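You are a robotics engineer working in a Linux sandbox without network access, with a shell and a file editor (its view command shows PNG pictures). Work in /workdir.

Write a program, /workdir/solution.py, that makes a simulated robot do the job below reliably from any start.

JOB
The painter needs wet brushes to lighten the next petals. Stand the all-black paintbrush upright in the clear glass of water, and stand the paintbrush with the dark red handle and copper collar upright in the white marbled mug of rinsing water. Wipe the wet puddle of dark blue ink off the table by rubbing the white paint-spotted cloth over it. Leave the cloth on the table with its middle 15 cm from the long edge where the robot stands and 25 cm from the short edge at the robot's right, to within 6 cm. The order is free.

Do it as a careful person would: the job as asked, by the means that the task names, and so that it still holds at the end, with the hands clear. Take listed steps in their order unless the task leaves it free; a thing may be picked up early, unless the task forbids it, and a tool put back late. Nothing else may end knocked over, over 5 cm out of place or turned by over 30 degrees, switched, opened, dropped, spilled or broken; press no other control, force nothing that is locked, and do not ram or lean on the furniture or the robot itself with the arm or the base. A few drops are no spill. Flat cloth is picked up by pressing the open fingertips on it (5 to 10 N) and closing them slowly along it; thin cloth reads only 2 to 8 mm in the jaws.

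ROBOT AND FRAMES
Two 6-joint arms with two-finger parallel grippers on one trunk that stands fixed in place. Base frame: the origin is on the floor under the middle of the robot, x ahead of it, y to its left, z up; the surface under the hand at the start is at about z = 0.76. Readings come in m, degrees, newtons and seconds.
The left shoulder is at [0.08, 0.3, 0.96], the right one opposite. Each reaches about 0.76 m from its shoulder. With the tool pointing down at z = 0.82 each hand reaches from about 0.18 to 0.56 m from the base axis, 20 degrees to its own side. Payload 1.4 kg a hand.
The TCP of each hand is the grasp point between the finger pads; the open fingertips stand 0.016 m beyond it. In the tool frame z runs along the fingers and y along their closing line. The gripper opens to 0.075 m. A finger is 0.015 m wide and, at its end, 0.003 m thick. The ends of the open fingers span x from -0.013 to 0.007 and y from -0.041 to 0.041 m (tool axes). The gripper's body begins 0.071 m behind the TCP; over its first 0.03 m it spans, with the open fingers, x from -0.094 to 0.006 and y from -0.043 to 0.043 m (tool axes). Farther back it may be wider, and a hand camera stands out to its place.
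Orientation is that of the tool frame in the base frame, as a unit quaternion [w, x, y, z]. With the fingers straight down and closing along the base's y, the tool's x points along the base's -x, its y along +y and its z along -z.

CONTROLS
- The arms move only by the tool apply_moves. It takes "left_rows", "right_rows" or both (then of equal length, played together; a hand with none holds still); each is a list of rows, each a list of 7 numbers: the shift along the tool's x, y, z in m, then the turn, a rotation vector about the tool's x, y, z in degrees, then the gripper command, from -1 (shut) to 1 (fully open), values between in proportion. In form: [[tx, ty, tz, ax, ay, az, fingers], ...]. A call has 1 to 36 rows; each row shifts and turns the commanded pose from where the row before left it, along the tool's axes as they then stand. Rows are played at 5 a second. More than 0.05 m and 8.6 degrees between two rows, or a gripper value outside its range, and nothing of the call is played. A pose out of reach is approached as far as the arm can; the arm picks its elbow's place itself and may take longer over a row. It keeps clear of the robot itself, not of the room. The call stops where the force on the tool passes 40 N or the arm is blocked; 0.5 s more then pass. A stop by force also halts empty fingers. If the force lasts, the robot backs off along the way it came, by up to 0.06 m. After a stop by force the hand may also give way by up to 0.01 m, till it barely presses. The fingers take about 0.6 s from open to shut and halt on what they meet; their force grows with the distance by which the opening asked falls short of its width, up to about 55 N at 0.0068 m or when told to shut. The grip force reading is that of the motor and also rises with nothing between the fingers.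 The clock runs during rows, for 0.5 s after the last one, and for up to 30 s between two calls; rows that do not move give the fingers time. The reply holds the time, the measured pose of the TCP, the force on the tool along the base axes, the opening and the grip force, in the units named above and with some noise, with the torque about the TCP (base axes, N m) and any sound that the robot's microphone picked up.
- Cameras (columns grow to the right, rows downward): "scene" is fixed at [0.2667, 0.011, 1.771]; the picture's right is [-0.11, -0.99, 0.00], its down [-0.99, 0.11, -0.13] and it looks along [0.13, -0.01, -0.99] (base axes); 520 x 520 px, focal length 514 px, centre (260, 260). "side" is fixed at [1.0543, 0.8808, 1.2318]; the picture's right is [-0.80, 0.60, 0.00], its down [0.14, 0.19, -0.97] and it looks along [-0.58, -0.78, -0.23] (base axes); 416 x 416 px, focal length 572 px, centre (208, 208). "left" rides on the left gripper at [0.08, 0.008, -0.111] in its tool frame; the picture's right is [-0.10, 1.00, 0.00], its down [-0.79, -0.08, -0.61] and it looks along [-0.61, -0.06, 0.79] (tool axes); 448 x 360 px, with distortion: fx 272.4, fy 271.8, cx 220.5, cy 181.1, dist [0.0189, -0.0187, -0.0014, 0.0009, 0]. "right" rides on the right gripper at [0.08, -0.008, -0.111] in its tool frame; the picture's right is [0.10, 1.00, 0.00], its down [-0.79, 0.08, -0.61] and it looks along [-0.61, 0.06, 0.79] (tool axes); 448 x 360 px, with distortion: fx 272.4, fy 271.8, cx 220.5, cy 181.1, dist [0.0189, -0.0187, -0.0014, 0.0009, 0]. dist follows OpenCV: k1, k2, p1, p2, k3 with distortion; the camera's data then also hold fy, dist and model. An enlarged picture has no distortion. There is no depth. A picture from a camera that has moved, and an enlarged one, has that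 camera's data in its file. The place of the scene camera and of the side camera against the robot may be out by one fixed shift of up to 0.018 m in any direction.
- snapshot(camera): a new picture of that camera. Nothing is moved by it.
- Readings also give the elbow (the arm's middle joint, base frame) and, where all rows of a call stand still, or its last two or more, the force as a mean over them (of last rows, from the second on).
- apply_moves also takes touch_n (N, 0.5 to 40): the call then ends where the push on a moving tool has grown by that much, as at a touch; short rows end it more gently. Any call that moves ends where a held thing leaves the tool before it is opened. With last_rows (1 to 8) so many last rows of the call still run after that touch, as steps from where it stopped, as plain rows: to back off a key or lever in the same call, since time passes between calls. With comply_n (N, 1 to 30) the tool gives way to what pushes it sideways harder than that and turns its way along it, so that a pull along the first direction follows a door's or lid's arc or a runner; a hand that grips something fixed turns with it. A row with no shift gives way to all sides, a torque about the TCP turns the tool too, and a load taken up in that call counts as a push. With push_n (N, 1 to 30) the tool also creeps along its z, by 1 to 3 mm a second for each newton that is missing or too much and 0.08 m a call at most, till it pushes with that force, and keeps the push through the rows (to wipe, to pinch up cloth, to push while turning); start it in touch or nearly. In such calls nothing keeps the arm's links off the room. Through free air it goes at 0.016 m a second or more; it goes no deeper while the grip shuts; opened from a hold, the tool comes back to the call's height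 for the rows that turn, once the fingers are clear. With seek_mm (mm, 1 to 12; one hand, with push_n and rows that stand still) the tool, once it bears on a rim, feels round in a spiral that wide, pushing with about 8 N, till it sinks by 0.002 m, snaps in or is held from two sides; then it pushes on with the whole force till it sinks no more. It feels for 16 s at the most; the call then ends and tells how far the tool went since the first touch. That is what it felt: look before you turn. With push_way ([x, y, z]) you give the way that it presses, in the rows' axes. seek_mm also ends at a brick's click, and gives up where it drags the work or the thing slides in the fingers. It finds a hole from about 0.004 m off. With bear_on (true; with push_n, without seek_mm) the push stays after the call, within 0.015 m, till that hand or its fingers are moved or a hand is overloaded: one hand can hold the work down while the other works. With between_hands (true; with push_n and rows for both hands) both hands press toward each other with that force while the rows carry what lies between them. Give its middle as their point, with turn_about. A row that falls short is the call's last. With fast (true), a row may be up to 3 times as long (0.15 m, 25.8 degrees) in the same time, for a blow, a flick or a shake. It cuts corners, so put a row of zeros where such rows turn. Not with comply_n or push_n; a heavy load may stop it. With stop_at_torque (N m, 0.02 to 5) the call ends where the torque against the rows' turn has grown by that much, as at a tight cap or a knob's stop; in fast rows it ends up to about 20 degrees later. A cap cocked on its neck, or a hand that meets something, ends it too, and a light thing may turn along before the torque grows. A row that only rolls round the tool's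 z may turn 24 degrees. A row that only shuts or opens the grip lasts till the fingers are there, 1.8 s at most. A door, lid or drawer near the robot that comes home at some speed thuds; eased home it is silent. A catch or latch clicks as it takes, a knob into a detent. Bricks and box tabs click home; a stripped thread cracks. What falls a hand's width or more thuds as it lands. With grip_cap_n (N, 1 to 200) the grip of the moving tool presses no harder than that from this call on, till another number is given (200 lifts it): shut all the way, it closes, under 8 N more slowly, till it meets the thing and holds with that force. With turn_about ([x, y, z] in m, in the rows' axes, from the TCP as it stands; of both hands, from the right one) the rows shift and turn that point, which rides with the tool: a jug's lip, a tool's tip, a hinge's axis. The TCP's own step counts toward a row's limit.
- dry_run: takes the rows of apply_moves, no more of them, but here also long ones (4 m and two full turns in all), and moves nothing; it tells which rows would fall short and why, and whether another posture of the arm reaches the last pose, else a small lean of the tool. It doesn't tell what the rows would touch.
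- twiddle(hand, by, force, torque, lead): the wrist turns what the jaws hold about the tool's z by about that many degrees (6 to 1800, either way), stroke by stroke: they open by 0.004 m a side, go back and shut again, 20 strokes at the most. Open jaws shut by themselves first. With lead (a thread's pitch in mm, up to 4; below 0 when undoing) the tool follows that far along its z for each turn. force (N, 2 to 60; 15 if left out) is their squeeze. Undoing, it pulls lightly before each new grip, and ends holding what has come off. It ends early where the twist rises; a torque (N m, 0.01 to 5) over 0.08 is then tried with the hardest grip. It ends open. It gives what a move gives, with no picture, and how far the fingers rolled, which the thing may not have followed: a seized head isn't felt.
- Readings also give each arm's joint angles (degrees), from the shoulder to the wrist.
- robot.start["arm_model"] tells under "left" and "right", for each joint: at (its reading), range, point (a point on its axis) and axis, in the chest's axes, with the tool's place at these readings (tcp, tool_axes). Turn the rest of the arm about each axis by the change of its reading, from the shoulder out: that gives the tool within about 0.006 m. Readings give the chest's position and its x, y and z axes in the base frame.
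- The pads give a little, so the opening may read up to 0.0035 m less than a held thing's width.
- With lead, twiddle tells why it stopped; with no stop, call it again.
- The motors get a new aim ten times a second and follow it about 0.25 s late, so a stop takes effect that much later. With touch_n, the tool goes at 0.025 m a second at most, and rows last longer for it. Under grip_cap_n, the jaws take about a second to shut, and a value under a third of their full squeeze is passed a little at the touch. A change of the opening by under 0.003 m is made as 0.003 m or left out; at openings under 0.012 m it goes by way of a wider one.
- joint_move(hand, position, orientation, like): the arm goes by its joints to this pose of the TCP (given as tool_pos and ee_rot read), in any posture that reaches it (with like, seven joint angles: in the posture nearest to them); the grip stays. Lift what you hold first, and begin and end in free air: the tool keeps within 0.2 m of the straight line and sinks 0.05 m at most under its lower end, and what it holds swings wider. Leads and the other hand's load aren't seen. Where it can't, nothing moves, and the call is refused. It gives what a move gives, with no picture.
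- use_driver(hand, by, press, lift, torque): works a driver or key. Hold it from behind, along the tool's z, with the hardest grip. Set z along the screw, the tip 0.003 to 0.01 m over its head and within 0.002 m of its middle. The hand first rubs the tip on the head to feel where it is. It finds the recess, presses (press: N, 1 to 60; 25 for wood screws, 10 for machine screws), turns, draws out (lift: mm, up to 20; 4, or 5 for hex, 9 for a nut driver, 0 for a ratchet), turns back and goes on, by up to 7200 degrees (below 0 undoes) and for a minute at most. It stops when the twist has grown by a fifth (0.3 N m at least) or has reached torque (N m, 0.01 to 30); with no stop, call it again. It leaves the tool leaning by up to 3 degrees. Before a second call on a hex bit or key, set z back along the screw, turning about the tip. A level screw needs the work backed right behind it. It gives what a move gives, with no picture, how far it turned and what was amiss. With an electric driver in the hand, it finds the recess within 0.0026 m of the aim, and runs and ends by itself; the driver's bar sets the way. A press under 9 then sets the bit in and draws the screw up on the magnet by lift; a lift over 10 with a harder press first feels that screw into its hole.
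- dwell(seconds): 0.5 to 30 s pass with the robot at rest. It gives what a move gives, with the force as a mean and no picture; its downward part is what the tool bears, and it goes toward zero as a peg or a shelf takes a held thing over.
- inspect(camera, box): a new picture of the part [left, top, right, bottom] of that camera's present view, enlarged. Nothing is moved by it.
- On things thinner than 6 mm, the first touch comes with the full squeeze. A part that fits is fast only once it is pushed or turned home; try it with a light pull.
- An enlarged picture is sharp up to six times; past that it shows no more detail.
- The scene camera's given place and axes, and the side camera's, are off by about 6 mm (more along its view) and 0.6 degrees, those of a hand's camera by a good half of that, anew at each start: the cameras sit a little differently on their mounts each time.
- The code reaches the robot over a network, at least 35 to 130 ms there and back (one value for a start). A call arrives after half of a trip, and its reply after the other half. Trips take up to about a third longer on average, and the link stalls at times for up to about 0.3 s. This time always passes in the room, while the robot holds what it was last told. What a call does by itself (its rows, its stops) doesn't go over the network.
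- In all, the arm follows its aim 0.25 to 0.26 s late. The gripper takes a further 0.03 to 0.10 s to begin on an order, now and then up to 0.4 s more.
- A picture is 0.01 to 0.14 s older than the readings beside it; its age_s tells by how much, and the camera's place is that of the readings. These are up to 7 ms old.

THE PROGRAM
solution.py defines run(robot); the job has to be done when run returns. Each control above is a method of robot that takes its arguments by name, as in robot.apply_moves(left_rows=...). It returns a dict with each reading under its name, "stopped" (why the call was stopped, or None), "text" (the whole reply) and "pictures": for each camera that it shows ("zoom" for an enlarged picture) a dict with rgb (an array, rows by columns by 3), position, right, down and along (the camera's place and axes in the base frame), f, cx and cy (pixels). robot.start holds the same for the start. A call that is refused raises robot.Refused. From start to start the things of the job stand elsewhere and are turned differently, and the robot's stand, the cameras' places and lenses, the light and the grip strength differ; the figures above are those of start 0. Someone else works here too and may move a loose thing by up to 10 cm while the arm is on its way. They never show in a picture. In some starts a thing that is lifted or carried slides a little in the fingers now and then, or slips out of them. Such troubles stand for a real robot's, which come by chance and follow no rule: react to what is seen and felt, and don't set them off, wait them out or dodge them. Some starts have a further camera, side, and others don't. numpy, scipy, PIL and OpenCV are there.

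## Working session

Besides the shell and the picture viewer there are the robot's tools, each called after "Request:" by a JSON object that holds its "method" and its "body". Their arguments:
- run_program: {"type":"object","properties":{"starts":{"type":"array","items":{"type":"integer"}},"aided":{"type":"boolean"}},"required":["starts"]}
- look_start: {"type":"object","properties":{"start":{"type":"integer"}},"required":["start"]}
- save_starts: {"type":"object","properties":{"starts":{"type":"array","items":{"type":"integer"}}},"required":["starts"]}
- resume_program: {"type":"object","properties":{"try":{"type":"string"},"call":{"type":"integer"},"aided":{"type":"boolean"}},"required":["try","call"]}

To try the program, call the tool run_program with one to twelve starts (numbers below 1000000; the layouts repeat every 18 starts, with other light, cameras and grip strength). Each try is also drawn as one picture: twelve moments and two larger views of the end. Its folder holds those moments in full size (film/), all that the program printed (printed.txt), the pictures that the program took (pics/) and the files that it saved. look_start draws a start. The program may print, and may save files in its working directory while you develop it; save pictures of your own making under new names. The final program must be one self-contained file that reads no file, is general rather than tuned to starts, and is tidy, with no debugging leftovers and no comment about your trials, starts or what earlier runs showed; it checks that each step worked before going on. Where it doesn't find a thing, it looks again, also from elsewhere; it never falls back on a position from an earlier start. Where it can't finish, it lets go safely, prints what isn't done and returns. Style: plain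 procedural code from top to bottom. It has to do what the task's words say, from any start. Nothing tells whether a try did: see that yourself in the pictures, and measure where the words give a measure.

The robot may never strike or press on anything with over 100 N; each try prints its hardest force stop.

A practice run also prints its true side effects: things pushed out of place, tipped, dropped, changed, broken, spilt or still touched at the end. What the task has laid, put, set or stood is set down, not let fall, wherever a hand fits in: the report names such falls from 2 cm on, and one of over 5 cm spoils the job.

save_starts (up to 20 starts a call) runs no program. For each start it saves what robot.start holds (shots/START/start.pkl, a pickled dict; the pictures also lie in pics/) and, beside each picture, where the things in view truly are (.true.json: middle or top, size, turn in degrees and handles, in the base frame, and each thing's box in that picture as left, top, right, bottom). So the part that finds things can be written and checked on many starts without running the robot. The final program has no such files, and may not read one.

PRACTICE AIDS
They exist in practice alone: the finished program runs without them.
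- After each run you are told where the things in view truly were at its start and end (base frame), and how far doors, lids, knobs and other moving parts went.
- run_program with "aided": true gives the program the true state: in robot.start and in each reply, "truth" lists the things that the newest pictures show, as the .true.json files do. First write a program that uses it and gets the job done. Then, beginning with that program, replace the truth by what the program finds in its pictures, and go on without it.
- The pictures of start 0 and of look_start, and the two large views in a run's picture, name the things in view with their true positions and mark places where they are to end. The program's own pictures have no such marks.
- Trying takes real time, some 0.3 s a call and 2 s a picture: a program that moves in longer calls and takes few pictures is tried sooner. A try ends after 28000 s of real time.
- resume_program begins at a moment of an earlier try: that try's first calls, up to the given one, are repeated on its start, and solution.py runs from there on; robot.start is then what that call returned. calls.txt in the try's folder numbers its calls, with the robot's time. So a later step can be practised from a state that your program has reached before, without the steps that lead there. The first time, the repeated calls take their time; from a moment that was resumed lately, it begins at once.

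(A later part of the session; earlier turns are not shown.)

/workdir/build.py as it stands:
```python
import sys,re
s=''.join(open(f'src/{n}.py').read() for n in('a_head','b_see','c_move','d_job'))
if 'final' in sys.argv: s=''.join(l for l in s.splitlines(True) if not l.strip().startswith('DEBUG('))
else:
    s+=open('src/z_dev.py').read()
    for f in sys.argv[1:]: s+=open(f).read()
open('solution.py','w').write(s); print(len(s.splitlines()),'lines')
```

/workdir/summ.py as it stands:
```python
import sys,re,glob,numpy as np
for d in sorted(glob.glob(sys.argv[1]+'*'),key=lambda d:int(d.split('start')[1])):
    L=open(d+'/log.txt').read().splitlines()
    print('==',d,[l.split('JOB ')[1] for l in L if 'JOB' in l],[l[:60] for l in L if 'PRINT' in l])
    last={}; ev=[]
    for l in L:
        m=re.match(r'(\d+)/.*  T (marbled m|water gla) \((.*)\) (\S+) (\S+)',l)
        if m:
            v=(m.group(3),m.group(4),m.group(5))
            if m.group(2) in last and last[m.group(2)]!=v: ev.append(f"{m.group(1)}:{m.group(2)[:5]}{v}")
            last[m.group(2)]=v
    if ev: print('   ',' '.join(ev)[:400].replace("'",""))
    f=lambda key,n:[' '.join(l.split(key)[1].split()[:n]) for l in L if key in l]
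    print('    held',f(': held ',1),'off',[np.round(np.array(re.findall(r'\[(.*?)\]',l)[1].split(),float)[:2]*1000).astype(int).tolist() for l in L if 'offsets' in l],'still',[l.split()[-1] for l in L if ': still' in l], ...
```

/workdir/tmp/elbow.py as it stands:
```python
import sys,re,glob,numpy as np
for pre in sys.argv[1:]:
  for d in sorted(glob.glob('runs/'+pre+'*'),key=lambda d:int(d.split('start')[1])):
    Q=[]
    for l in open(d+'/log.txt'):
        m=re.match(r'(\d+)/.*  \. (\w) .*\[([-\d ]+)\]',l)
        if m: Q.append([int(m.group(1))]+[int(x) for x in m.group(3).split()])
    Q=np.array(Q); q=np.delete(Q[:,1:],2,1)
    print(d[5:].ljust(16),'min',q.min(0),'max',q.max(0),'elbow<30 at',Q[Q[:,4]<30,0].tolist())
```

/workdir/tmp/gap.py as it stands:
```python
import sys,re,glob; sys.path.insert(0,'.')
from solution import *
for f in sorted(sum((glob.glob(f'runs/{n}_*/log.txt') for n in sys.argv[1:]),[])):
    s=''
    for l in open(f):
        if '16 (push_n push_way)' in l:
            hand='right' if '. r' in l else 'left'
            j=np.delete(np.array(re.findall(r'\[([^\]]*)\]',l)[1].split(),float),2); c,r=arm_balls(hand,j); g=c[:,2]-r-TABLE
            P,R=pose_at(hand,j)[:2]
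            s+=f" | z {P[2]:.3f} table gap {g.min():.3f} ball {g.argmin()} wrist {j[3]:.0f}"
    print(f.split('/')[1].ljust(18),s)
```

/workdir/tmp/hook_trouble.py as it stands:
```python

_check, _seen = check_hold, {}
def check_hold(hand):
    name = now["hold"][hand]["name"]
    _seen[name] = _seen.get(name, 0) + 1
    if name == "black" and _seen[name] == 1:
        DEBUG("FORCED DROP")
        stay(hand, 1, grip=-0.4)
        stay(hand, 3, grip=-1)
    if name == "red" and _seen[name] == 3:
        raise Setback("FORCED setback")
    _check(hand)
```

Request:
{"method": "run_program", "body": {"starts": [24,42,110094,23,263993,192867,6], "aided": true}}

```text
start 24: the program ran to its end; ended at 216 s after 126 calls; force stops 0; side effects: none; picture: runs/036_start24/film.png
truly, at the start (base frame, m): black round brush middle [0.276, 0.12, 0.764], turned -90.0 degrees; water glass middle [0.603, -0.114, 0.806], turned -146.0 degrees; dark red round brush middle [0.321, 0.05, 0.764], turned -90.0 degrees; marbled mug middle [0.543, 0.094, 0.807], turned -152.0 degrees; blotting cloth middle [0.313, -0.222, 0.763], its own corners [[0.221, -0.143, 0.763], [0.234, -0.31, 0.763], [0.4, -0.299, 0.766], [0.388, -0.133, 0.763]], 100% lying open; white table top [0.675, 0.3, 0.76], turned -90.0 degrees; burnt sienna paint pan middle [0.501, 0.288, 0.766], turned -101.0 degrees; blue grey paint pan middle [0.494, 0.25, 0.766], turned -101.0 degrees; sap green paint pan middle [0.508, 0.326, 0.766], turned -101.0 degrees; lamp black paint pan middle [0.487, 0.212, 0.766], turned -101.0 degrees; folding palette middle [0.524, 0.303, 0.766], turned -101.0 degrees; turquoise paint pan middle [0.516, 0.364, 0.766], turned -101.0 degrees; scarlet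 paint pan middle [0.54, 0.281, 0.766], turned -101.0 degrees; rose paint pan middle [0.532, 0.243, 0.766], turned -101.0 degrees; orange paint pan middle [0.547, 0.319, 0.766], turned -101.0 degrees; violet paint pan middle [0.525, 0.205, 0.766], turned -101.0 degrees
truly, at the end (base frame, m): black round brush middle [0.589, -0.147, 0.859], turned 134.0 degrees; water glass middle [0.603, -0.114, 0.806], turned -146.0 degrees; dark red round brush middle [0.581, 0.115, 0.853], turned 137.0 degrees; marbled mug middle [0.543, 0.094, 0.807], turned -152.0 degrees; blotting cloth middle [0.313, -0.222, 0.763], its own corners [[0.221, -0.143, 0.763], [0.234, -0.31, 0.763], [0.4, -0.299, 0.766], [0.388, -0.133, 0.763]], 100% lying open; white table top [0.675, 0.3, 0.76], turned -90.0 degrees; ultramarine paint pan middle [0.523, 0.401, 0.766], turned -101.0 degrees; turquoise paint pan middle [0.516, 0.364, 0.766], turned -101.0 degrees; sap green paint pan middle [0.508, 0.326, 0.766], turned -101.0 degrees; lemon yellow paint pan middle [0.561, 0.394, 0.766], turned -101.0 degrees; burnt sienna paint pan middle [0.501, 0.288, 0.766], turned -101.0 degrees; yellow ochre paint pan middle [0.554, 0.356, 0.766], turned -101.0 degrees
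truly, parts that move: brush tuft turns from 0 (shut) to 75 (open) degrees: -0 at the start, -3.6 to 75 on the way, -3.6 at the end; brush tuft turns from 0 (shut) to 75 (open) degrees: 0 at the start, 0 to 0 on the way, 0 at the end; brush tuft turns from 0 (shut) to 75 (open) degrees: -0 at the start, -0 to -0 on the way, -0 at the end; brush tuft turns from 0 (shut) to 75 (open) degrees: -0 at the start, -0 to -0 on the way, -0 at the end; brush tuft turns from 0 (shut) to 75 (open) degrees: -0 at the start, -0 to -0 on the way, -0 at the end; brush tuft turns from 0 (shut) to 75 (open) degrees: -0 at the start, -0 to -0 on the way, -0 at the end; brush tuft turns from 0 (shut) to 75 (open) degrees: -0 at the start, -0 to -0 on the way, -0 at the end; brush tuft turns from 0 (shut) to 75 (open) degrees: -0.1 at the start, -0.1 to -0.1 on the way, -0.1 at the end

start 42: the program ran to its end; ended at 220 s after 130 calls; force stops 0; side effects: none; picture: runs/036_start42/film.png
truly, at the start (base frame, m): black round brush middle [0.276, 0.12, 0.764], turned -90.0 degrees; water glass middle [0.603, -0.114, 0.806], turned -146.0 degrees; dark red round brush middle [0.321, 0.05, 0.764], turned -90.0 degrees; marbled mug middle [0.543, 0.094, 0.807], turned -152.0 degrees; blotting cloth middle [0.313, -0.222, 0.763], its own corners [[0.221, -0.143, 0.763], [0.234, -0.31, 0.763], [0.4, -0.299, 0.766], [0.388, -0.133, 0.763]], 100% lying open; white table top [0.675, 0.3, 0.76], turned -90.0 degrees; burnt sienna paint pan middle [0.501, 0.288, 0.766], turned -101.0 degrees; blue grey paint pan middle [0.494, 0.25, 0.766], turned -101.0 degrees; sap green paint pan middle [0.508, 0.326, 0.766], turned -101.0 degrees; lamp black paint pan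 middle [0.487, 0.212, 0.766], turned -101.0 degrees; folding palette middle [0.524, 0.303, 0.766], turned -101.0 degrees; turquoise paint pan middle [0.516, 0.364, 0.766], turned -101.0 degrees; scarlet paint pan middle [0.54, 0.281, 0.766], turned -101.0 degrees; rose paint pan middle [0.532, 0.243, 0.766], turned -101.0 degrees; orange paint pan middle [0.547, 0.319, 0.766], turned -101.0 degrees; violet paint pan middle [0.525, 0.205, 0.766], turned -101.0 degrees
truly, at the end (base frame, m): black round brush middle [0.581, -0.143, 0.859], turned 112.0 degrees; water glass middle [0.603, -0.114, 0.806], turned -146.0 degrees; dark red round brush middle [0.583, 0.11, 0.853], turned 122.0 degrees; marbled mug middle [0.543, 0.094, 0.807], turned -152.0 degrees; blotting cloth middle [0.313, -0.222, 0.763], its own corners [[0.221, -0.143, 0.763], [0.234, -0.31, 0.763], [0.4, -0.299, 0.766], [0.388, -0.133, 0.763]], 100% lying open; white table top [0.675, 0.3, 0.76], turned -90.0 degrees; ultramarine paint pan middle [0.523, 0.401, 0.766], turned -101.0 degrees; turquoise paint pan middle [0.516, 0.364, 0.766], turned -101.0 degrees; sap green paint pan middle [0.508, 0.326, 0.766], turned -101.0 degrees; lemon yellow paint pan middle [0.561, 0.394, 0.766], turned -101.0 degrees; yellow ochre paint pan middle [0.554, 0.356, 0.766], turned -101.0 degrees; burnt sienna paint pan middle [0.501, 0.288, 0.766], turned -101.0 degrees
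truly, parts that move: brush tuft turns from 0 (shut) to 75 (open) degrees: -0 at the start, -7.2 to 75 on the way, -7.2 at the end; brush tuft turns from 0 (shut) to 75 (open) degrees: 0 at the start, 0 to 0 on the way, 0 at the end; brush tuft turns from 0 (shut) to 75 (open) degrees: -0 at the start, -0 to -0 on the way, -0 at the end; brush tuft turns from 0 (shut) to 75 (open) degrees: 0 at the start, 0 to 0 on the way, 0 at the end; brush tuft turns from 0 (shut) to 75 (open) degrees: -0 at the start, -0 to -0 on the way, -0 at the end; palette lid turns from 0 (shut) to 180 (open) degrees: 180 at the start, 180 to 180 on the way, 180 at the end; brush tuft turns from 0 (shut) to 75 (open) degrees: -0 at the start, -0 to -0 on the way, -0 at the end; brush tuft turns from 0 (shut) to 75 (open) degrees: -0 at the start, -0 to -0 on the way, -0 at the end

start 110094: the program ran to its end; ended at 211 s after 129 calls; force stops 0; side effects: none; picture: runs/036_start110094/film.png
truly, at the start (base frame, m): black round brush middle [0.276, 0.12, 0.764], turned -90.0 degrees; water glass middle [0.603, -0.114, 0.806], turned -146.0 degrees; dark red round brush middle [0.321, 0.05, 0.764], turned -90.0 degrees; marbled mug middle [0.543, 0.094, 0.807], turned -152.0 degrees; blotting cloth middle [0.313, -0.222, 0.763], its own corners [[0.221, -0.143, 0.763], [0.234, -0.31, 0.763], [0.4, -0.299, 0.766], [0.388, -0.133, 0.763]], 100% lying open; white table top [0.675, 0.3, 0.76], turned -90.0 degrees; burnt sienna paint pan middle [0.501, 0.288, 0.766], turned -101.0 degrees; blue grey paint pan middle [0.494, 0.25, 0.766], turned -101.0 degrees; sap green paint pan middle [0.508, 0.326, 0.766], turned -101.0 degrees; lamp black paint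 pan middle [0.487, 0.212, 0.766], turned -101.0 degrees; folding palette middle [0.524, 0.303, 0.766], turned -101.0 degrees; turquoise paint pan middle [0.516, 0.364, 0.766], turned -101.0 degrees; scarlet paint pan middle [0.54, 0.281, 0.766], turned -101.0 degrees; rose paint pan middle [0.532, 0.243, 0.766], turned -101.0 degrees; orange paint pan middle [0.547, 0.319, 0.766], turned -101.0 degrees; violet paint pan middle [0.525, 0.205, 0.766], turned -101.0 degrees
truly, at the end (base frame, m): black round brush middle [0.59, -0.148, 0.859], turned 141.0 degrees; water glass middle [0.603, -0.114, 0.806], turned -146.0 degrees; dark red round brush middle [0.583, 0.106, 0.85], turned 130.0 degrees; marbled mug middle [0.543, 0.094, 0.807], turned -152.0 degrees; blotting cloth middle [0.313, -0.222, 0.763], its own corners [[0.221, -0.143, 0.763], [0.234, -0.31, 0.763], [0.4, -0.299, 0.766], [0.388, -0.133, 0.763]], 100% lying open; white table top [0.675, 0.3, 0.76], turned -90.0 degrees; ultramarine paint pan middle [0.523, 0.401, 0.766], turned -101.0 degrees; turquoise paint pan middle [0.516, 0.364, 0.766], turned -101.0 degrees; sap green paint pan middle [0.508, 0.326, 0.766], turned -101.0 degrees; lemon yellow paint pan middle [0.561, 0.394, 0.766], turned -101.0 degrees; yellow ochre paint pan middle [0.554, 0.356, 0.766], turned -101.0 degrees; burnt sienna paint pan middle [0.501, 0.288, 0.766], turned -101.0 degrees
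truly, parts that move: brush tuft turns from 0 (shut) to 75 (open) degrees: -0 at the start, -0 to -0 on the way, 0 at the end; brush tuft turns from 0 (shut) to 75 (open) degrees: 0 at the start, 0 to 0 on the way, 0 at the end; brush tuft turns from 0 (shut) to 75 (open) degrees: -0 at the start, -0 to -0 on the way, -0 at the end; brush tuft turns from 0 (shut) to 75 (open) degrees: 0 at the start, 0 to 0 on the way, 0 at the end; brush tuft turns from 0 (shut) to 75 (open) degrees: 0 at the start, 0 to 0 on the way, 0 at the end; brush tuft turns from 0 (shut) to 75 (open) degrees: -0 at the start, -0 to -0 on the way, -0 at the end; palette lid turns from 0 (shut) to 180 (open) degrees: 180 at the start, 180 to 180 on the way, 180 at the end; brush tuft turns from 0 (shut) to 75 (open) degrees: -0 at the start, -0 to -0 on the way, -0 at the end

start 23: the program ran to its end; ended at 207 s after 115 calls; force stops 0; side effects: none; picture: runs/036_start23/film.png
truly, at the start (base frame, m): black round brush middle [0.276, 0.07, 0.764], turned -90.0 degrees; water glass middle [0.51, -0.159, 0.806], turned -172.0 degrees; dark red round brush middle [0.321, 0.0, 0.764], turned -90.0 degrees; marbled mug middle [0.493, 0.022, 0.807], turned 112.0 degrees; blotting cloth middle [0.313, -0.272, 0.763], its own corners [[0.221, -0.193, 0.763], [0.234, -0.36, 0.763], [0.4, -0.349, 0.766], [0.388, -0.183, 0.763]], 100% lying open; white table top [0.675, 0.25, 0.76], turned -90.0 degrees; sap green paint pan middle [0.508, 0.276, 0.766], turned -101.0 degrees; turquoise paint pan middle [0.516, 0.314, 0.766], turned -101.0 degrees; burnt sienna paint pan middle [0.501, 0.238, 0.766], turned -101.0 degrees; ultramarine paint pan middle [0.523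, 0.351, 0.766], turned -101.0 degrees; blue grey paint pan middle [0.494, 0.2, 0.766], turned -101.0 degrees; folding palette middle [0.524, 0.253, 0.766], turned -101.0 degrees; orange paint pan middle [0.547, 0.269, 0.766], turned -101.0 degrees; yellow ochre paint pan middle [0.554, 0.306, 0.766], turned -101.0 degrees; scarlet paint pan middle [0.54, 0.231, 0.766], turned -101.0 degrees; lamp black paint pan middle [0.487, 0.162, 0.766], turned -101.0 degrees
truly, at the end (base frame, m): black round brush middle [0.486, -0.185, 0.859], turned 70.0 degrees; water glass middle [0.51, -0.159, 0.806], turned -172.0 degrees; dark red round brush middle [0.525, 0.018, 0.853], turned 115.0 degrees; marbled mug middle [0.493, 0.022, 0.807], turned 112.0 degrees; blotting cloth middle [0.313, -0.272, 0.763], its own corners [[0.221, -0.193, 0.763], [0.234, -0.36, 0.763], [0.4, -0.349, 0.766], [0.388, -0.183, 0.763]], 100% lying open; white table top [0.675, 0.25, 0.76], turned -90.0 degrees; eraser middle [0.53, 0.52, 0.766], turned -20.0 degrees; ultramarine paint pan middle [0.523, 0.351, 0.766], turned -101.0 degrees
truly, parts that move: brush tuft turns from 0 (shut) to 75 (open) degrees: 0 at the start, -0.1 to 0.3 on the way, -0.1 at the end; brush tuft turns from 0 (shut) to 75 (open) degrees: 0 at the start, 0 to 0 on the way, 0 at the end; brush tuft turns from 0 (shut) to 75 (open) degrees: -0 at the start, -0 to -0 on the way, -0 at the end; brush tuft turns from 0 (shut) to 75 (open) degrees: -0 at the start, -0 to -0 on the way, -0 at the end; brush tuft turns from 0 (shut) to 75 (open) degrees: 0 at the start, 0 to 0 on the way, 0 at the end; palette lid turns from 0 (shut) to 180 (open) degrees: 180 at the start, 180 to 180 on the way, 180 at the end

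start 263993: the program ran to its end; ended at 270 s after 154 calls; force stops 0; side effects: none; picture: runs/036_start263993/film.png
truly, at the start (base frame, m): black round brush middle [0.276, 0.07, 0.764], turned -90.0 degrees; water glass middle [0.51, -0.159, 0.806], turned -172.0 degrees; dark red round brush middle [0.321, 0.0, 0.764], turned -90.0 degrees; marbled mug middle [0.493, 0.022, 0.807], turned 112.0 degrees; blotting cloth middle [0.313, -0.272, 0.763], its own corners [[0.221, -0.193, 0.763], [0.234, -0.36, 0.763], [0.4, -0.349, 0.766], [0.388, -0.183, 0.763]], 100% lying open; white table top [0.675, 0.25, 0.76], turned -90.0 degrees; sap green paint pan middle [0.508, 0.276, 0.766], turned -101.0 degrees; turquoise paint pan middle [0.516, 0.314, 0.766], turned -101.0 degrees; burnt sienna paint pan middle [0.501, 0.238, 0.766], turned -101.0 degrees; ultramarine paint pan middle [0.523, 0.351, 0.766], turned -101.0 degrees; folding palette middle [0.524, 0.253, 0.766], turned -101.0 degrees; blue grey paint pan middle [0.494, 0.2, 0.766], turned -101.0 degrees; orange paint pan middle [0.547, 0.269, 0.766], turned -101.0 degrees; yellow ochre paint pan middle [0.554, 0.306, 0.766], turned -101.0 degrees; scarlet paint pan middle [0.54, 0.231, 0.766], turned -101.0 degrees; lamp black paint pan middle [0.487, 0.162, 0.766], turned -101.0 degrees
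truly, at the end (base frame, m): black round brush middle [0.498, -0.193, 0.859], turned 96.0 degrees; water glass middle [0.51, -0.159, 0.806], turned -172.0 degrees; dark red round brush middle [0.524, 0.02, 0.853], turned 124.0 degrees; marbled mug middle [0.493, 0.022, 0.807], turned 112.0 degrees; blotting cloth middle [0.313, -0.272, 0.763], its own corners [[0.221, -0.193, 0.763], [0.234, -0.36, 0.763], [0.4, -0.349, 0.766], [0.388, -0.183, 0.763]], 100% lying open; white table top [0.675, 0.25, 0.76], turned -90.0 degrees; eraser middle [0.53, 0.52, 0.766], turned -20.0 degrees
truly, parts that move: brush tuft turns from 0 (shut) to 75 (open) degrees: 0 at the start, -0.2 to 0.2 on the way, -0 at the end; brush tuft turns from 0 (shut) to 75 (open) degrees: 0 at the start, 0 to 0 on the way, 0 at the end; brush tuft turns from 0 (shut) to 75 (open) degrees: -0 at the start, -0 to -0 on the way, -0 at the end; brush tuft turns from 0 (shut) to 75 (open) degrees: 0 at the start, 0 to 0 on the way, 0 at the end; brush tuft turns from 0 (shut) to 75 (open) degrees: 0 at the start, 0 to 0 on the way, 0 at the end; brush tuft turns from 0 (shut) to 75 (open) degrees: 0 at the start, 0 to 0 on the way, 0 at the end; brush tuft turns from 0 (shut) to 75 (open) degrees: -0.1 at the start, -0.1 to -0.1 on the way, -0.1 at the end; brush tuft turns from 0 (shut) to 75 (open) degrees: -0 at the start, -0 to -0 on the way, -0 at the end

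start 192867: the program ran to its end; ended at 249 s after 145 calls; force stops 0; side effects: none; picture: runs/036_start192867/film.png
truly, at the start (base frame, m): black round brush middle [0.276, 0.07, 0.764], turned -90.0 degrees; water glass middle [0.523, -0.243, 0.806], turned 90.0 degrees; dark red round brush middle [0.321, 0.0, 0.764], turned -90.0 degrees; marbled mug middle [0.483, 0.067, 0.807], turned -173.0 degrees; blotting cloth middle [0.313, -0.272, 0.763], its own corners [[0.221, -0.193, 0.763], [0.234, -0.36, 0.763], [0.4, -0.349, 0.766], [0.388, -0.183, 0.763]], 100% lying open; white table top [0.675, 0.25, 0.76], turned -90.0 degrees; sap green paint pan middle [0.508, 0.276, 0.766], turned -101.0 degrees; turquoise paint pan middle [0.516, 0.314, 0.766], turned -101.0 degrees; burnt sienna paint pan middle [0.501, 0.238, 0.766], turned -101.0 degrees; ultramarine paint pan middle [0.523, 0.351, 0.766], turned -101.0 degrees; folding palette middle [0.524, 0.253, 0.766], turned -101.0 degrees; blue grey paint pan middle [0.494, 0.2, 0.766], turned -101.0 degrees; orange paint pan middle [0.547, 0.269, 0.766], turned -101.0 degrees; yellow ochre paint pan middle [0.554, 0.306, 0.766], turned -101.0 degrees; scarlet paint pan middle [0.54, 0.231, 0.766], turned -101.0 degrees; lamp black paint pan middle [0.487, 0.162, 0.766], turned -101.0 degrees
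truly, at the end (base frame, m): black round brush middle [0.551, -0.267, 0.858], turned 71.0 degrees; water glass middle [0.523, -0.243, 0.806], turned 90.0 degrees; dark red round brush middle [0.526, 0.063, 0.853], turned 103.0 degrees; marbled mug middle [0.483, 0.067, 0.807], turned -173.0 degrees; blotting cloth middle [0.313, -0.272, 0.763], its own corners [[0.221, -0.193, 0.763], [0.234, -0.36, 0.763], [0.4, -0.349, 0.766], [0.388, -0.183, 0.763]], 100% lying open; white table top [0.675, 0.25, 0.76], turned -90.0 degrees; eraser middle [0.53, 0.52, 0.766], turned -20.0 degrees; ultramarine paint pan middle [0.523, 0.351, 0.766], turned -101.0 degrees
truly, parts that move: brush tuft turns from 0 (shut) to 75 (open) degrees: 0 at the start, 0 to 0 on the way, 0 at the end; brush tuft turns from 0 (shut) to 75 (open) degrees: -0 at the start, -0 to -0 on the way, -0 at the end; brush tuft turns from 0 (shut) to 75 (open) degrees: 0 at the start, 0 to 0 on the way, 0 at the end; brush tuft turns from 0 (shut) to 75 (open) degrees: -0 at the start, -0 to -0 on the way, -0 at the end; brush tuft turns from 0 (shut) to 75 (open) degrees: -0 at the start, -0 to -0 on the way, -0 at the end; brush tuft turns from 0 (shut) to 75 (open) degrees: -0 at the start, -0 to -0 on the way, -0 at the end; brush tuft turns from 0 (shut) to 75 (open) degrees: -0 at the start, -0 to -0 on the way, -0 at the end; brush tuft turns from 0 (shut) to 75 (open) degrees: 0 at the start, 0 to 0 on the way, 0 at the end

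start 6: the program ran to its end; ended at 213 s after 121 calls; force stops 0; side effects: none; picture: runs/036_start6/film.png
truly, at the start (base frame, m): black round brush middle [0.276, 0.12, 0.764], turned -90.0 degrees; water glass middle [0.603, -0.114, 0.806], turned -146.0 degrees; dark red round brush middle [0.321, 0.05, 0.764], turned -90.0 degrees; marbled mug middle [0.543, 0.094, 0.807], turned -152.0 degrees; blotting cloth middle [0.313, -0.222, 0.763], its own corners [[0.221, -0.143, 0.763], [0.234, -0.31, 0.763], [0.4, -0.299, 0.766], [0.388, -0.133, 0.763]], 100% lying open; burnt sienna paint pan middle [0.501, 0.288, 0.766], turned -101.0 degrees; blue grey paint pan middle [0.494, 0.25, 0.766], turned -101.0 degrees; sap green paint pan middle [0.508, 0.326, 0.766], turned -101.0 degrees; lamp black paint pan middle [0.487, 0.212, 0.766], turned -101.0 degrees; folding palette middle [0.524, 0.303, 0.766], turned -101.0 degrees; turquoise paint pan middle [0.516, 0.364, 0.766], turned -101.0 degrees; scarlet paint pan middle [0.54, 0.281, 0.766], turned -101.0 degrees; rose paint pan middle [0.532, 0.243, 0.766], turned -101.0 degrees; orange paint pan middle [0.547, 0.319, 0.766], turned -101.0 degrees; violet paint pan middle [0.525, 0.205, 0.766], turned -101.0 degrees; yellow ochre paint pan middle [0.554, 0.356, 0.766], turned -101.0 degrees
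truly, at the end (base frame, m): black round brush middle [0.58, -0.142, 0.86], turned 112.0 degrees; water glass middle [0.603, -0.114, 0.806], turned -146.0 degrees; dark red round brush middle [0.584, 0.097, 0.853], turned 99.0 degrees; marbled mug middle [0.543, 0.094, 0.807], turned -152.0 degrees; blotting cloth middle [0.313, -0.222, 0.763], its own corners [[0.221, -0.143, 0.763], [0.234, -0.31, 0.763], [0.4, -0.299, 0.766], [0.388, -0.133, 0.763]], 100% lying open; sap green paint pan middle [0.508, 0.326, 0.766], turned -101.0 degrees; burnt sienna paint pan middle [0.501, 0.288, 0.766], turned -101.0 degrees
truly, parts that move: brush tuft turns from 0 (shut) to 75 (open) degrees: -0 at the start, -7.8 to 75 on the way, -7.8 at the end; brush tuft turns from 0 (shut) to 75 (open) degrees: 0 at the start, 0 to 0 on the way, 0 at the end; brush tuft turns from 0 (shut) to 75 (open) degrees: -0 at the start, -0 to -0 on the way, -0 at the end; brush tuft turns from 0 (shut) to 75 (open) degrees: 0 at the start, 0 to 0 on the way, 0 at the end; brush tuft turns from 0 (shut) to 75 (open) degrees: 0 at the start, 0 to 0 on the way, 0 at the end; brush tuft turns from 0 (shut) to 75 (open) degrees: -0 at the start, -0 to -0 on the way, -0 at the end; pad cover turns from 0 (shut) to 184 (open) degrees: -0 at the start, -0 to -0 on the way, -0 at the end; palette lid turns from 0 (shut) to 180 (open) degrees: 180 at the start, 180 to 180 on the way, 180 at the end
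```

```bash
cd /workdir && python3 summ.py runs/036; python3 tmp/gap.py 036; python3 tmp/elbow.py 036; grep -h -E "pick plan|: lay |PRINT|JOB" runs/036_start263993/log.txt | cut -c1-200 | grep -v ": lay"
```

```text
== runs/036_start6 ['puddle', 'cloth_place', 'red', 'black', 'black'] []
    held ['0.904', '0.912'] off [[-2, -8], [-1, -7]] still ['1.05', '1.02', '1.04', '1.09'] pinch [] st ['0.99', '1', '0.993'] plan ['25.5', '25.1', '7.77']
== runs/036_start23 ['puddle', 'cloth_place', 'red', 'black', 'black'] []
    97:water(0.51 -0.159 0.806, -171, 0) 101:water(0.51 -0.159 0.806, -172, 0)
    held ['0.844', '0.891'] off [[6, -10], [6, -9]] still ['1.04', '0.952', '1.03', '1.08'] pinch [] st ['0.999', '0.996', '0.999'] plan ['30.6', '26.5', '3.53']
== runs/036_start24 ['puddle', 'cloth_place', 'red', 'black', 'black'] []
    held ['0.906', '0.901'] off [[-1, -6], [1, -7]] still ['0.894', '0.713', '1.01', '0.94'] pinch [] st ['0.985', '0.965', '0.985'] plan ['20.5', '24.1', '5.57']
== runs/036_start42 ['puddle', 'cloth_place', 'red', 'black', 'black'] []
    held ['0.9', '0.911'] off [[0, 2], [-2, 4]] still ['0.992', '0.799', '0.96', '1.06'] pinch [] st ['0.992', '1', '0.999'] plan ['22.4', '25', '7.62']
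== runs/036_start110094 ['puddle', 'cloth_place', 'red', 'black', 'black'] []
    held ['0.898', '0.897'] off [[-9, 1], [-8, 4]] still ['0.958', '0.764', '1.08', '1.09'] pinch [] st ['0.997', '0.982', '0.997'] plan ['21.9', '24.4', '5.72']
== runs/036_start192867 ['puddle', 'cloth_place', 'red', 'red', 'black', 'black'] []
    held ['0.898', '0.873'] off [[-2, 8], [-12, 10]] still ['0.927', '0.798', '1.07', '1.03'] pinch [] st ['0.997', '1', '0.997'] plan ['29.8', '9.6', '29.6', '2.33']
== runs/036_start263993 ['puddle', 'cloth_place', 'red', 'red', 'black', 'black'] []
    124:water(0.51 -0.159 0.806, -171, 0) 127:water(0.51 -0.159 0.806, -172, 0)
    held ['0.883', '0.888'] off [[13, -2], [10, -6]] still ['1.01', '0.91', '1.04', '1.03'] pinch [] st ['0.998', '1', '0.998'] plan ['33.9', '11', '27.3', '3.08']
036_start110094     | z 0.899 table gap 0.047 ball 10 wrist -44 | z 0.898 table gap 0.055 ball 10 wrist -40
036_start192867     | z 0.894 table gap 0.094 ball 10 wrist -18 | z 0.912 table gap 0.070 ball 10 wrist -57
036_start23         | z 0.882 table gap 0.032 ball 10 wrist -67 | z 0.903 table gap 0.060 ball 10 wrist -62
036_start24         | z 0.884 table gap 0.037 ball 10 wrist -37 | z 0.910 table gap 0.041 ball 10 wrist -69
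036_start263993     | z 0.885 table gap 0.061 ball 10 wrist -40 | z 0.902 table gap 0.062 ball 10 wrist -34
036_start42         | z 0.884 table gap 0.035 ball 10 wrist -46 | z 0.896 table gap 0.051 ball 10 wrist -51
036_start6          | z 0.881 table gap 0.031 ball 10 wrist -49 | z 0.889 table gap 0.046 ball 10 wrist -51
036_start6       min [ -61    1   37  -51   58 -111] max [ 72  62 124  85 113  30] elbow<30 at []
036_start23      min [ -61  -23   45  -67   51 -115] max [ 67  62 143  81 102 108] elbow<30 at []
036_start24      min [ -61   10   50  -69   37 -111] max [ 66  58 123  80  91  30] elbow<30 at []
036_start42      min [ -60    2   43  -51   50 -112] max [ 72  61 125  80 102  31] elbow<30 at []
036_start110094  min [ -60   10   43  -44   36 -112] max [ 73  61 109  82 102  31] elbow<30 at []
036_start192867  min [-60 -19  45 -57  44 -78] max [ 67  63 138  85 114 104] elbow<30 at []
036_start263993  min [ -60   -7   23  -40   15 -114] max [ 67  69 126  87 102 106] elbow<30 at [56]
8/15.8: JOB puddle
15/30.8: JOB cloth_place
21/45.9: JOB red
23/45.9: pick plan red [0.225 -0.004382 0.764] 1.5 22 33.9 right -7.5 (0.08 12) lay_brush_down
46/102.9: JOB red
47/102.9: pick plan red [0.361 0.123 0.764] 131 70 11 right 128 (0.05 12) put_in_cup
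86/162.1: JOB black
87/162.1: pick plan black [0.175 0.06819 0.764] 0.5 15.1 27.3 right 178 (0.065 12) lay_brush_down
107/211.2: JOB black
108/211.2: pick plan black [0.324 0.02956 0.764] 123 63.1 3.08 right 123 (0.05 12) put_in_cup
```

View /workdir/runs/036_start110094/film.png

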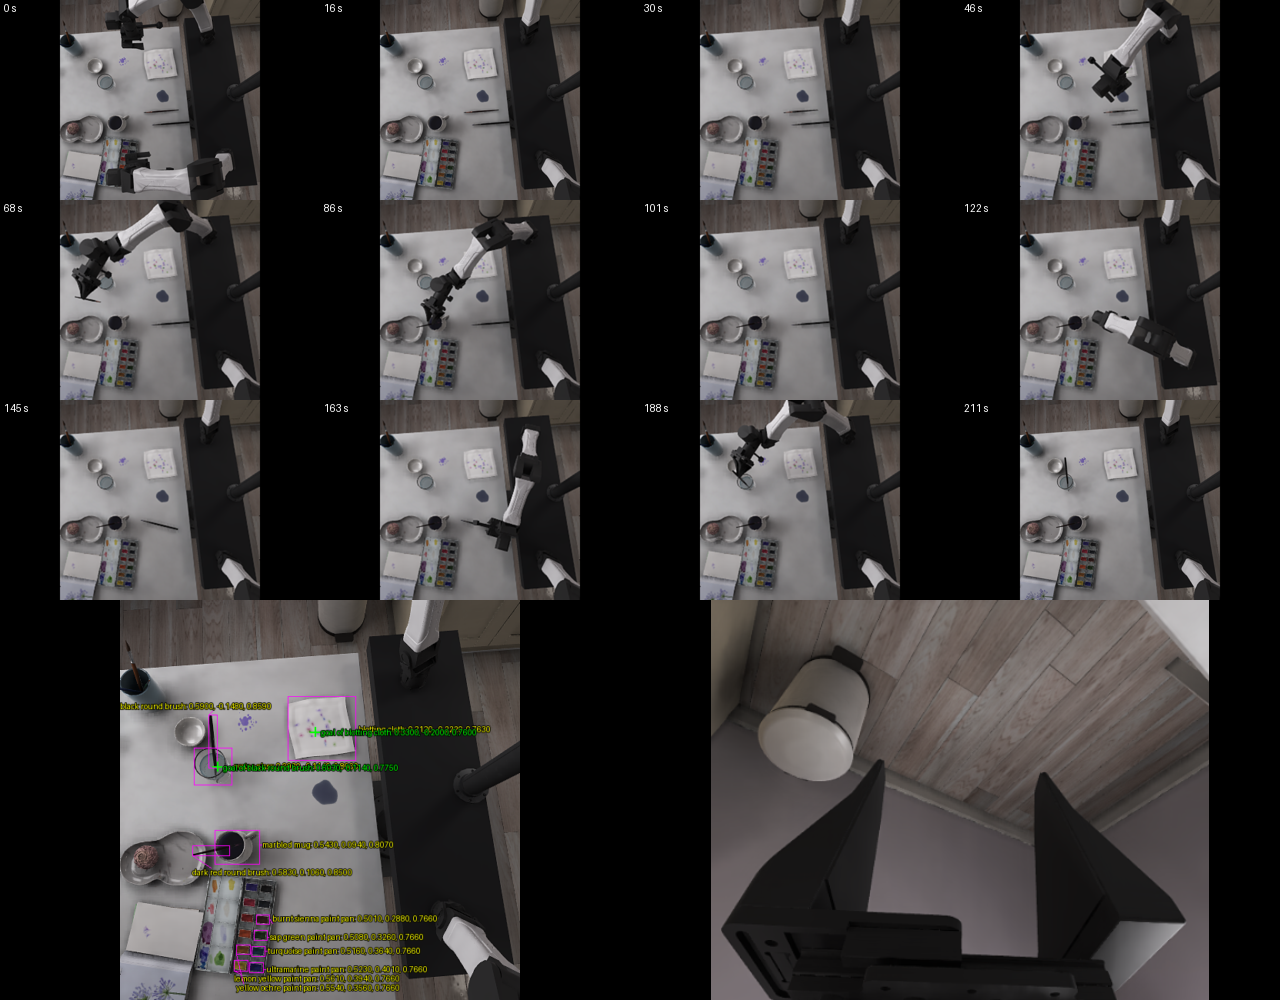

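```bash
cd /workdir && grep -n "JOB black" runs/036_start110094/log.txt; awk '/JOB black/{c++} c==1' runs/036_start110094/log.txt | grep -v -E "  T (marbled|water|blotting|dark)|standing plan|: line |: lay |outline|cloth spots|: mug|: glass" | cut -c1-170 | head -60
```

```text
415:61/101.2: JOB black
550:81/144.7: JOB black
61/101.2: JOB black
62/101.2:   T black rou (0.276 0.12 0.764) -90 90
62/101.2: pick plan black [0.181 0.122 0.764] 0 14.2 24.4 left 180 (0.08 12) lay_brush_down
63/101.2:   . l 22 () [0.284 0.126 0.867] (0.2 0.5 1.3) 0.0749 [30 24 0 104 61 84 30] 
63/101.2:   T black rou (0.276 0.12 0.764) -90 90
64/112.3:   T black rou (0.276 0.12 0.764) -90 90
64/112.3: handle 0.971 ([0.01701 -0.003505 0] -1.5 0.006072 0.006)
64/112.3: from_end 0.08
65/112.3:   . l 3 () [0.283 0.116 0.801] (0.6 -0.6 0) 0.038 [32 34 0 108 49 84 31] 
65/112.3:   T black rou (0.276 0.12 0.764) -90 90
66/113.5:   T black rou (0.276 0.12 0.764) -90 90
66/113.5: handle 0.972 ([0.005949 -0.002084 0] -1 0.007442 0.006)
66/113.5: from_end 0.08
67/113.5:   . l 1 () [0.286 0.115 0.798] (-3.7 2.2 0.6) 0.038 [31 34 0 107 49 84 31] 
67/113.5:   T black rou (0.276 0.12 0.764) -90 90
68/114.3:   . l 14 (push_n) [0.284 0.114 0.775] (2.9 0.7 5.4) 0.038 [32 37 0 109 44 84 31] 
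68/114.3:   T black rou (0.276 0.12 0.764) -90 90
69/117.7:   . l 8 (grip_cap_n) [0.283 0.115 0.775] (1.9 0 2.7) 0.008 [32 37 0 109 44 84 31] 
69/117.7:   T black rou (0.275 0.123 0.764) -88 90
70/122.0:   . l 3 (grip_cap_n) [0.283 0.115 0.775] (1.3 -0.7 3.8) 0.008 [32 37 0 109 44 84 31] 
70/122.0:   T black rou (0.275 0.123 0.764) -88 90
70/123.2: hold {name:black end:[0.07484 8.798e-34 0.02905] way:[-0.978 -1.106e-32 -0.208]} 0.008
71/123.2:   . l 5 () [0.304 0.115 0.878] (-1.4 -0.2 -3.2) 0.008 [30 30 0 94 68 84 29] 
71/123.2:   T black rou (0.294 0.12 0.867) -89 91
72/124.7:   . l 22 () [0.361 0.108 0.854] (-1.3 0.6 0.9) 0.008 [30 44 0 76 71 88 10] 
72/124.7:   T black rou (0.352 0.116 0.842) -109 89
73/130.0:   . l 2 () [0.352 0.111 0.799] (0.6 -0.8 1.5) 0.008 [30 46 0 85 60 88 11] 
73/130.0:   T black rou (0.343 0.121 0.787) -108 89
74/130.9:   . l 12 (push_n) [0.345 0.114 0.776] (2.1 -1.1 3.1) 0.008 [31 48 0 88 55 88 11] 
74/130.9:   T black rou (0.337 0.124 0.764) -108 90
75/133.9:   . l 3 () [0.342 0.104 0.777] (2.3 -3.6 4.2) 0.0376 [31 48 0 88 55 85 11] 
75/133.9:   T black rou (0.337 0.124 0.764) -108 90
76/135.2:   . l 3 () [0.354 0.115 0.828] (0.2 -0.2 -3.3) 0.0376 [31 47 0 78 69 90 11] 
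76/135.2:   T black rou (0.337 0.124 0.764) -108 90
77/136.4:   T black rou (0.337 0.124 0.764) -108 90
78/137.4:   . l 3 () [0.354 0.115 0.829] (2.8 -1.2 -1.4) 0.0486 [30 47 0 78 69 90 11] 
78/137.4:   T black rou (0.337 0.124 0.764) -108 90
79/138.7:   . l 2 () [0.355 0.117 0.877] (-1.3 0 -3.6) 0.0486 [30 43 0 73 78 90 11] 
79/138.7:   T black rou (0.337 0.124 0.764) -108 90
80/139.7:   . l 22 () [0.218 0.566 0.993] (2.1 1.5 0.7) 0.0749 [-60 11 0 89 73 89 0] 
80/139.7:   T black rou (0.337 0.124 0.764) -108 90
81/144.7:   T black rou (0.337 0.124 0.764) -108 90
```

```bash
cd /workdir && python3 build.py tmp/hook_trouble.py && python3 -c "import solution"
```

```text
1301 lines
```

Request:
{"method": "run_program", "body": {"starts": [999983,24,11], "aided": true}}

```text
start 999983: the program ran to its end; ended at 385 s after 190 calls; force stops 0; side effects: none; picture: runs/037_start999983/film.png
truly, at the start (base frame, m): black round brush middle [0.376, 0.12, 0.764], turned -90.0 degrees; water glass middle [0.681, -0.07, 0.806], turned -84.0 degrees; dark red round brush middle [0.421, 0.05, 0.764], turned -90.0 degrees; marbled mug middle [0.653, 0.066, 0.807], turned -79.0 degrees; blotting cloth middle [0.413, -0.222, 0.763], its own corners [[0.321, -0.143, 0.763], [0.334, -0.31, 0.763], [0.5, -0.299, 0.766], [0.488, -0.133, 0.763]], 100% lying open; white table top [0.775, 0.3, 0.76], turned -90.0 degrees; brush tuft middle [0.476, 0.12, 0.764], turned to -0.0 degrees (shut 0.0, open 75.0); blue grey paint pan middle [0.594, 0.25, 0.766], turned -101.0 degrees; burnt sienna paint pan middle [0.601, 0.288, 0.766], turned -101.0 degrees; lamp black paint pan middle [0.587, 0.212, 0.766], turned -101.0 degrees; sap green paint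 pan middle [0.608, 0.326, 0.766], turned -101.0 degrees; turquoise paint pan middle [0.616, 0.364, 0.766], turned -101.0 degrees; folding palette middle [0.624, 0.303, 0.766], turned -101.0 degrees; rose paint pan middle [0.632, 0.243, 0.766], turned -101.0 degrees; scarlet paint pan middle [0.64, 0.281, 0.766], turned -101.0 degrees; violet paint pan middle [0.625, 0.205, 0.766], turned -101.0 degrees
truly, at the end (base frame, m): black round brush middle [0.713, -0.096, 0.859], turned -132.0 degrees; water glass middle [0.683, -0.076, 0.806], turned -82.0 degrees; dark red round brush middle [0.674, 0.065, 0.853], turned 73.0 degrees; marbled mug middle [0.653, 0.066, 0.807], turned -79.0 degrees; blotting cloth middle [0.436, -0.193, 0.767], its own corners [[0.343, -0.132, 0.763], [0.389, -0.29, 0.763], [0.537, -0.223, 0.765], [0.496, -0.164, 0.763]], 76% lying open; white table top [0.775, 0.3, 0.76], turned -90.0 degrees
truly, parts that move: brush tuft turns from 0 (shut) to 75 (open) degrees: -0 at the start, -0 to -0 on the way, -0 at the end; brush tuft turns from 0 (shut) to 75 (open) degrees: 0 at the start, 0 to 0 on the way, 0 at the end; brush tuft turns from 0 (shut) to 75 (open) degrees: -0 at the start, -0 to -0 on the way, -0 at the end; brush tuft turns from 0 (shut) to 75 (open) degrees: 0 at the start, 0 to 0 on the way, 0 at the end; brush tuft turns from 0 (shut) to 75 (open) degrees: 0 at the start, 0 to 0 on the way, 0 at the end; brush tuft turns from 0 (shut) to 75 (open) degrees: -0 at the start, -0 to -0 on the way, -0 at the end; brush tuft turns from 0 (shut) to 75 (open) degrees: -0.1 at the start, -0.1 to -0.1 on the way, -0.1 at the end; brush tuft turns from 0 (shut) to 75 (open) degrees: -0.1 at the start, -0.1 to -0.1 on the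 way, -0.1 at the end
FORCED setback
the brush slipped out of the fingers

start 24: the program ran to its end; ended at 670 s after 320 calls; force stops 0; side effects: none; picture: runs/037_start24/film.png
truly, at the start (base frame, m): black round brush middle [0.276, 0.12, 0.764], turned -90.0 degrees; water glass middle [0.603, -0.114, 0.806], turned -146.0 degrees; dark red round brush middle [0.321, 0.05, 0.764], turned -90.0 degrees; marbled mug middle [0.543, 0.094, 0.807], turned -152.0 degrees; blotting cloth middle [0.313, -0.222, 0.763], its own corners [[0.221, -0.143, 0.763], [0.234, -0.31, 0.763], [0.4, -0.299, 0.766], [0.388, -0.133, 0.763]], 100% lying open; white table top [0.675, 0.3, 0.76], turned -90.0 degrees; burnt sienna paint pan middle [0.501, 0.288, 0.766], turned -101.0 degrees; blue grey paint pan middle [0.494, 0.25, 0.766], turned -101.0 degrees; sap green paint pan middle [0.508, 0.326, 0.766], turned -101.0 degrees; lamp black paint pan middle [0.487, 0.212, 0.766], turned -101.0 degrees; folding palette middle [0.524, 0.303, 0.766], turned -101.0 degrees; turquoise paint pan middle [0.516, 0.364, 0.766], turned -101.0 degrees; scarlet paint pan middle [0.54, 0.281, 0.766], turned -101.0 degrees; rose paint pan middle [0.532, 0.243, 0.766], turned -101.0 degrees; orange paint pan middle [0.547, 0.319, 0.766], turned -101.0 degrees; violet paint pan middle [0.525, 0.205, 0.766], turned -101.0 degrees
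truly, at the end (base frame, m): black round brush middle [0.639, -0.118, 0.859], turned 97.0 degrees; water glass middle [0.603, -0.114, 0.806], turned -146.0 degrees; dark red round brush middle [0.583, 0.105, 0.849], turned 132.0 degrees; marbled mug middle [0.543, 0.094, 0.807], turned -152.0 degrees; blotting cloth middle [0.304, -0.202, 0.776], its own corners [[0.214, -0.206, 0.763], [0.243, -0.192, 0.775], [0.391, -0.234, 0.791], [0.309, -0.26, 0.763]], 42% lying open; white table top [0.675, 0.3, 0.76], turned -90.0 degrees; ultramarine paint pan middle [0.523, 0.401, 0.766], turned -101.0 degrees; turquoise paint pan middle [0.516, 0.364, 0.766], turned -101.0 degrees; sap green paint pan middle [0.508, 0.326, 0.766], turned -101.0 degrees; lemon yellow paint pan middle [0.561, 0.394, 0.766], turned -101.0 degrees; yellow ochre paint pan middle [0.554, 0.356, 0.766], turned -101.0 degrees; burnt sienna paint pan middle [0.501, 0.288, 0.766], turned -101.0 degrees; folding palette middle [0.524, 0.303, 0.766], turned -101.0 degrees
truly, parts that move: brush tuft turns from 0 (shut) to 75 (open) degrees: -0 at the start, -4.1 to 35.3 on the way, -4.1 at the end; brush tuft turns from 0 (shut) to 75 (open) degrees: 0 at the start, 0 to 0 on the way, 0 at the end; brush tuft turns from 0 (shut) to 75 (open) degrees: -0 at the start, -0 to -0 on the way, -0 at the end; brush tuft turns from 0 (shut) to 75 (open) degrees: 0 at the start, 0 to 0 on the way, 0 at the end; brush tuft turns from 0 (shut) to 75 (open) degrees: -0 at the start, -0 to -0 on the way, -0 at the end; brush tuft turns from 0 (shut) to 75 (open) degrees: -0 at the start, -0 to -0 on the way, -0 at the end; brush tuft turns from 0 (shut) to 75 (open) degrees: -0.1 at the start, -0.1 to -0.1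 on the way, -0.1 at the end; palette lid turns from 0 (shut) to 180 (open) degrees: 180 at the start, 180 to 180 on the way, 180 at the end
FORCED setback
the jaws didn't get the cloth
the right arm stopped: stopped in row 5 (right hand): the held thing left the tool; the commanded pose is now the measured one
the brush slipped out of the fingers
Not done: leaving the cloth at its place

start 11: the program ran to its end; ended at 342 s after 174 calls; force stops 0; side effects: none; picture: runs/037_start11/film.png
truly, at the start (base frame, m): black round brush middle [0.376, 0.12, 0.764], turned -90.0 degrees; water glass middle [0.681, -0.07, 0.806], turned -84.0 degrees; dark red round brush middle [0.421, 0.05, 0.764], turned -90.0 degrees; marbled mug middle [0.653, 0.066, 0.807], turned -79.0 degrees; blotting cloth middle [0.413, -0.222, 0.763], its own corners [[0.321, -0.143, 0.763], [0.334, -0.31, 0.763], [0.5, -0.299, 0.766], [0.488, -0.133, 0.763]], 100% lying open; white table top [0.775, 0.3, 0.76], turned -90.0 degrees; brush tuft middle [0.476, 0.12, 0.764], turned to -0.0 degrees (shut 0.0, open 75.0); blue grey paint pan middle [0.594, 0.25, 0.766], turned -101.0 degrees; burnt sienna paint pan middle [0.601, 0.288, 0.766], turned -101.0 degrees; lamp black paint pan middle [0.587, 0.212, 0.766], turned -101.0 degrees; sap green paint pan middle [0.608, 0.326, 0.766], turned -101.0 degrees; turquoise paint pan middle [0.616, 0.364, 0.766], turned -101.0 degrees; folding palette middle [0.624, 0.303, 0.766], turned -101.0 degrees; rose paint pan middle [0.632, 0.243, 0.766], turned -101.0 degrees; scarlet paint pan middle [0.64, 0.281, 0.766], turned -101.0 degrees; violet paint pan middle [0.625, 0.205, 0.766], turned -101.0 degrees
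truly, at the end (base frame, m): black round brush middle [0.712, -0.089, 0.858], turned 52.0 degrees; water glass middle [0.681, -0.07, 0.806], turned -84.0 degrees; dark red round brush middle [0.677, 0.074, 0.853], turned 93.0 degrees; marbled mug middle [0.653, 0.066, 0.807], turned -79.0 degrees; blotting cloth middle [0.421, -0.209, 0.767], its own corners [[0.331, -0.13, 0.763], [0.35, -0.289, 0.763], [0.512, -0.275, 0.765], [0.479, -0.129, 0.763]], 88% lying open; white table top [0.775, 0.3, 0.76], turned -90.0 degrees
truly, parts that move: brush tuft turns from 0 (shut) to 75 (open) degrees: -0 at the start, -0 to -0 on the way, -0 at the end; brush tuft turns from 0 (shut) to 75 (open) degrees: 0 at the start, 0 to 0 on the way, 0 at the end; brush tuft turns from 0 (shut) to 75 (open) degrees: -0 at the start, -0 to -0 on the way, -0 at the end; brush tuft turns from 0 (shut) to 75 (open) degrees: 0 at the start, 0 to 0 on the way, 0 at the end; brush tuft turns from 0 (shut) to 75 (open) degrees: 0 at the start, 0 to 0 on the way, 0 at the end; brush tuft turns from 0 (shut) to 75 (open) degrees: -0 at the start, -0 to -0 on the way, -0 at the end; brush tuft turns from 0 (shut) to 75 (open) degrees: 0 at the start, 0 to 0 on the way, 0 at the end; brush tuft turns from 0 (shut) to 75 (open) degrees: -0.1 at the start, -0.1 to -0.1 on the way, -0.1 at the end
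FORCED setback
the brush slipped out of the fingers
```

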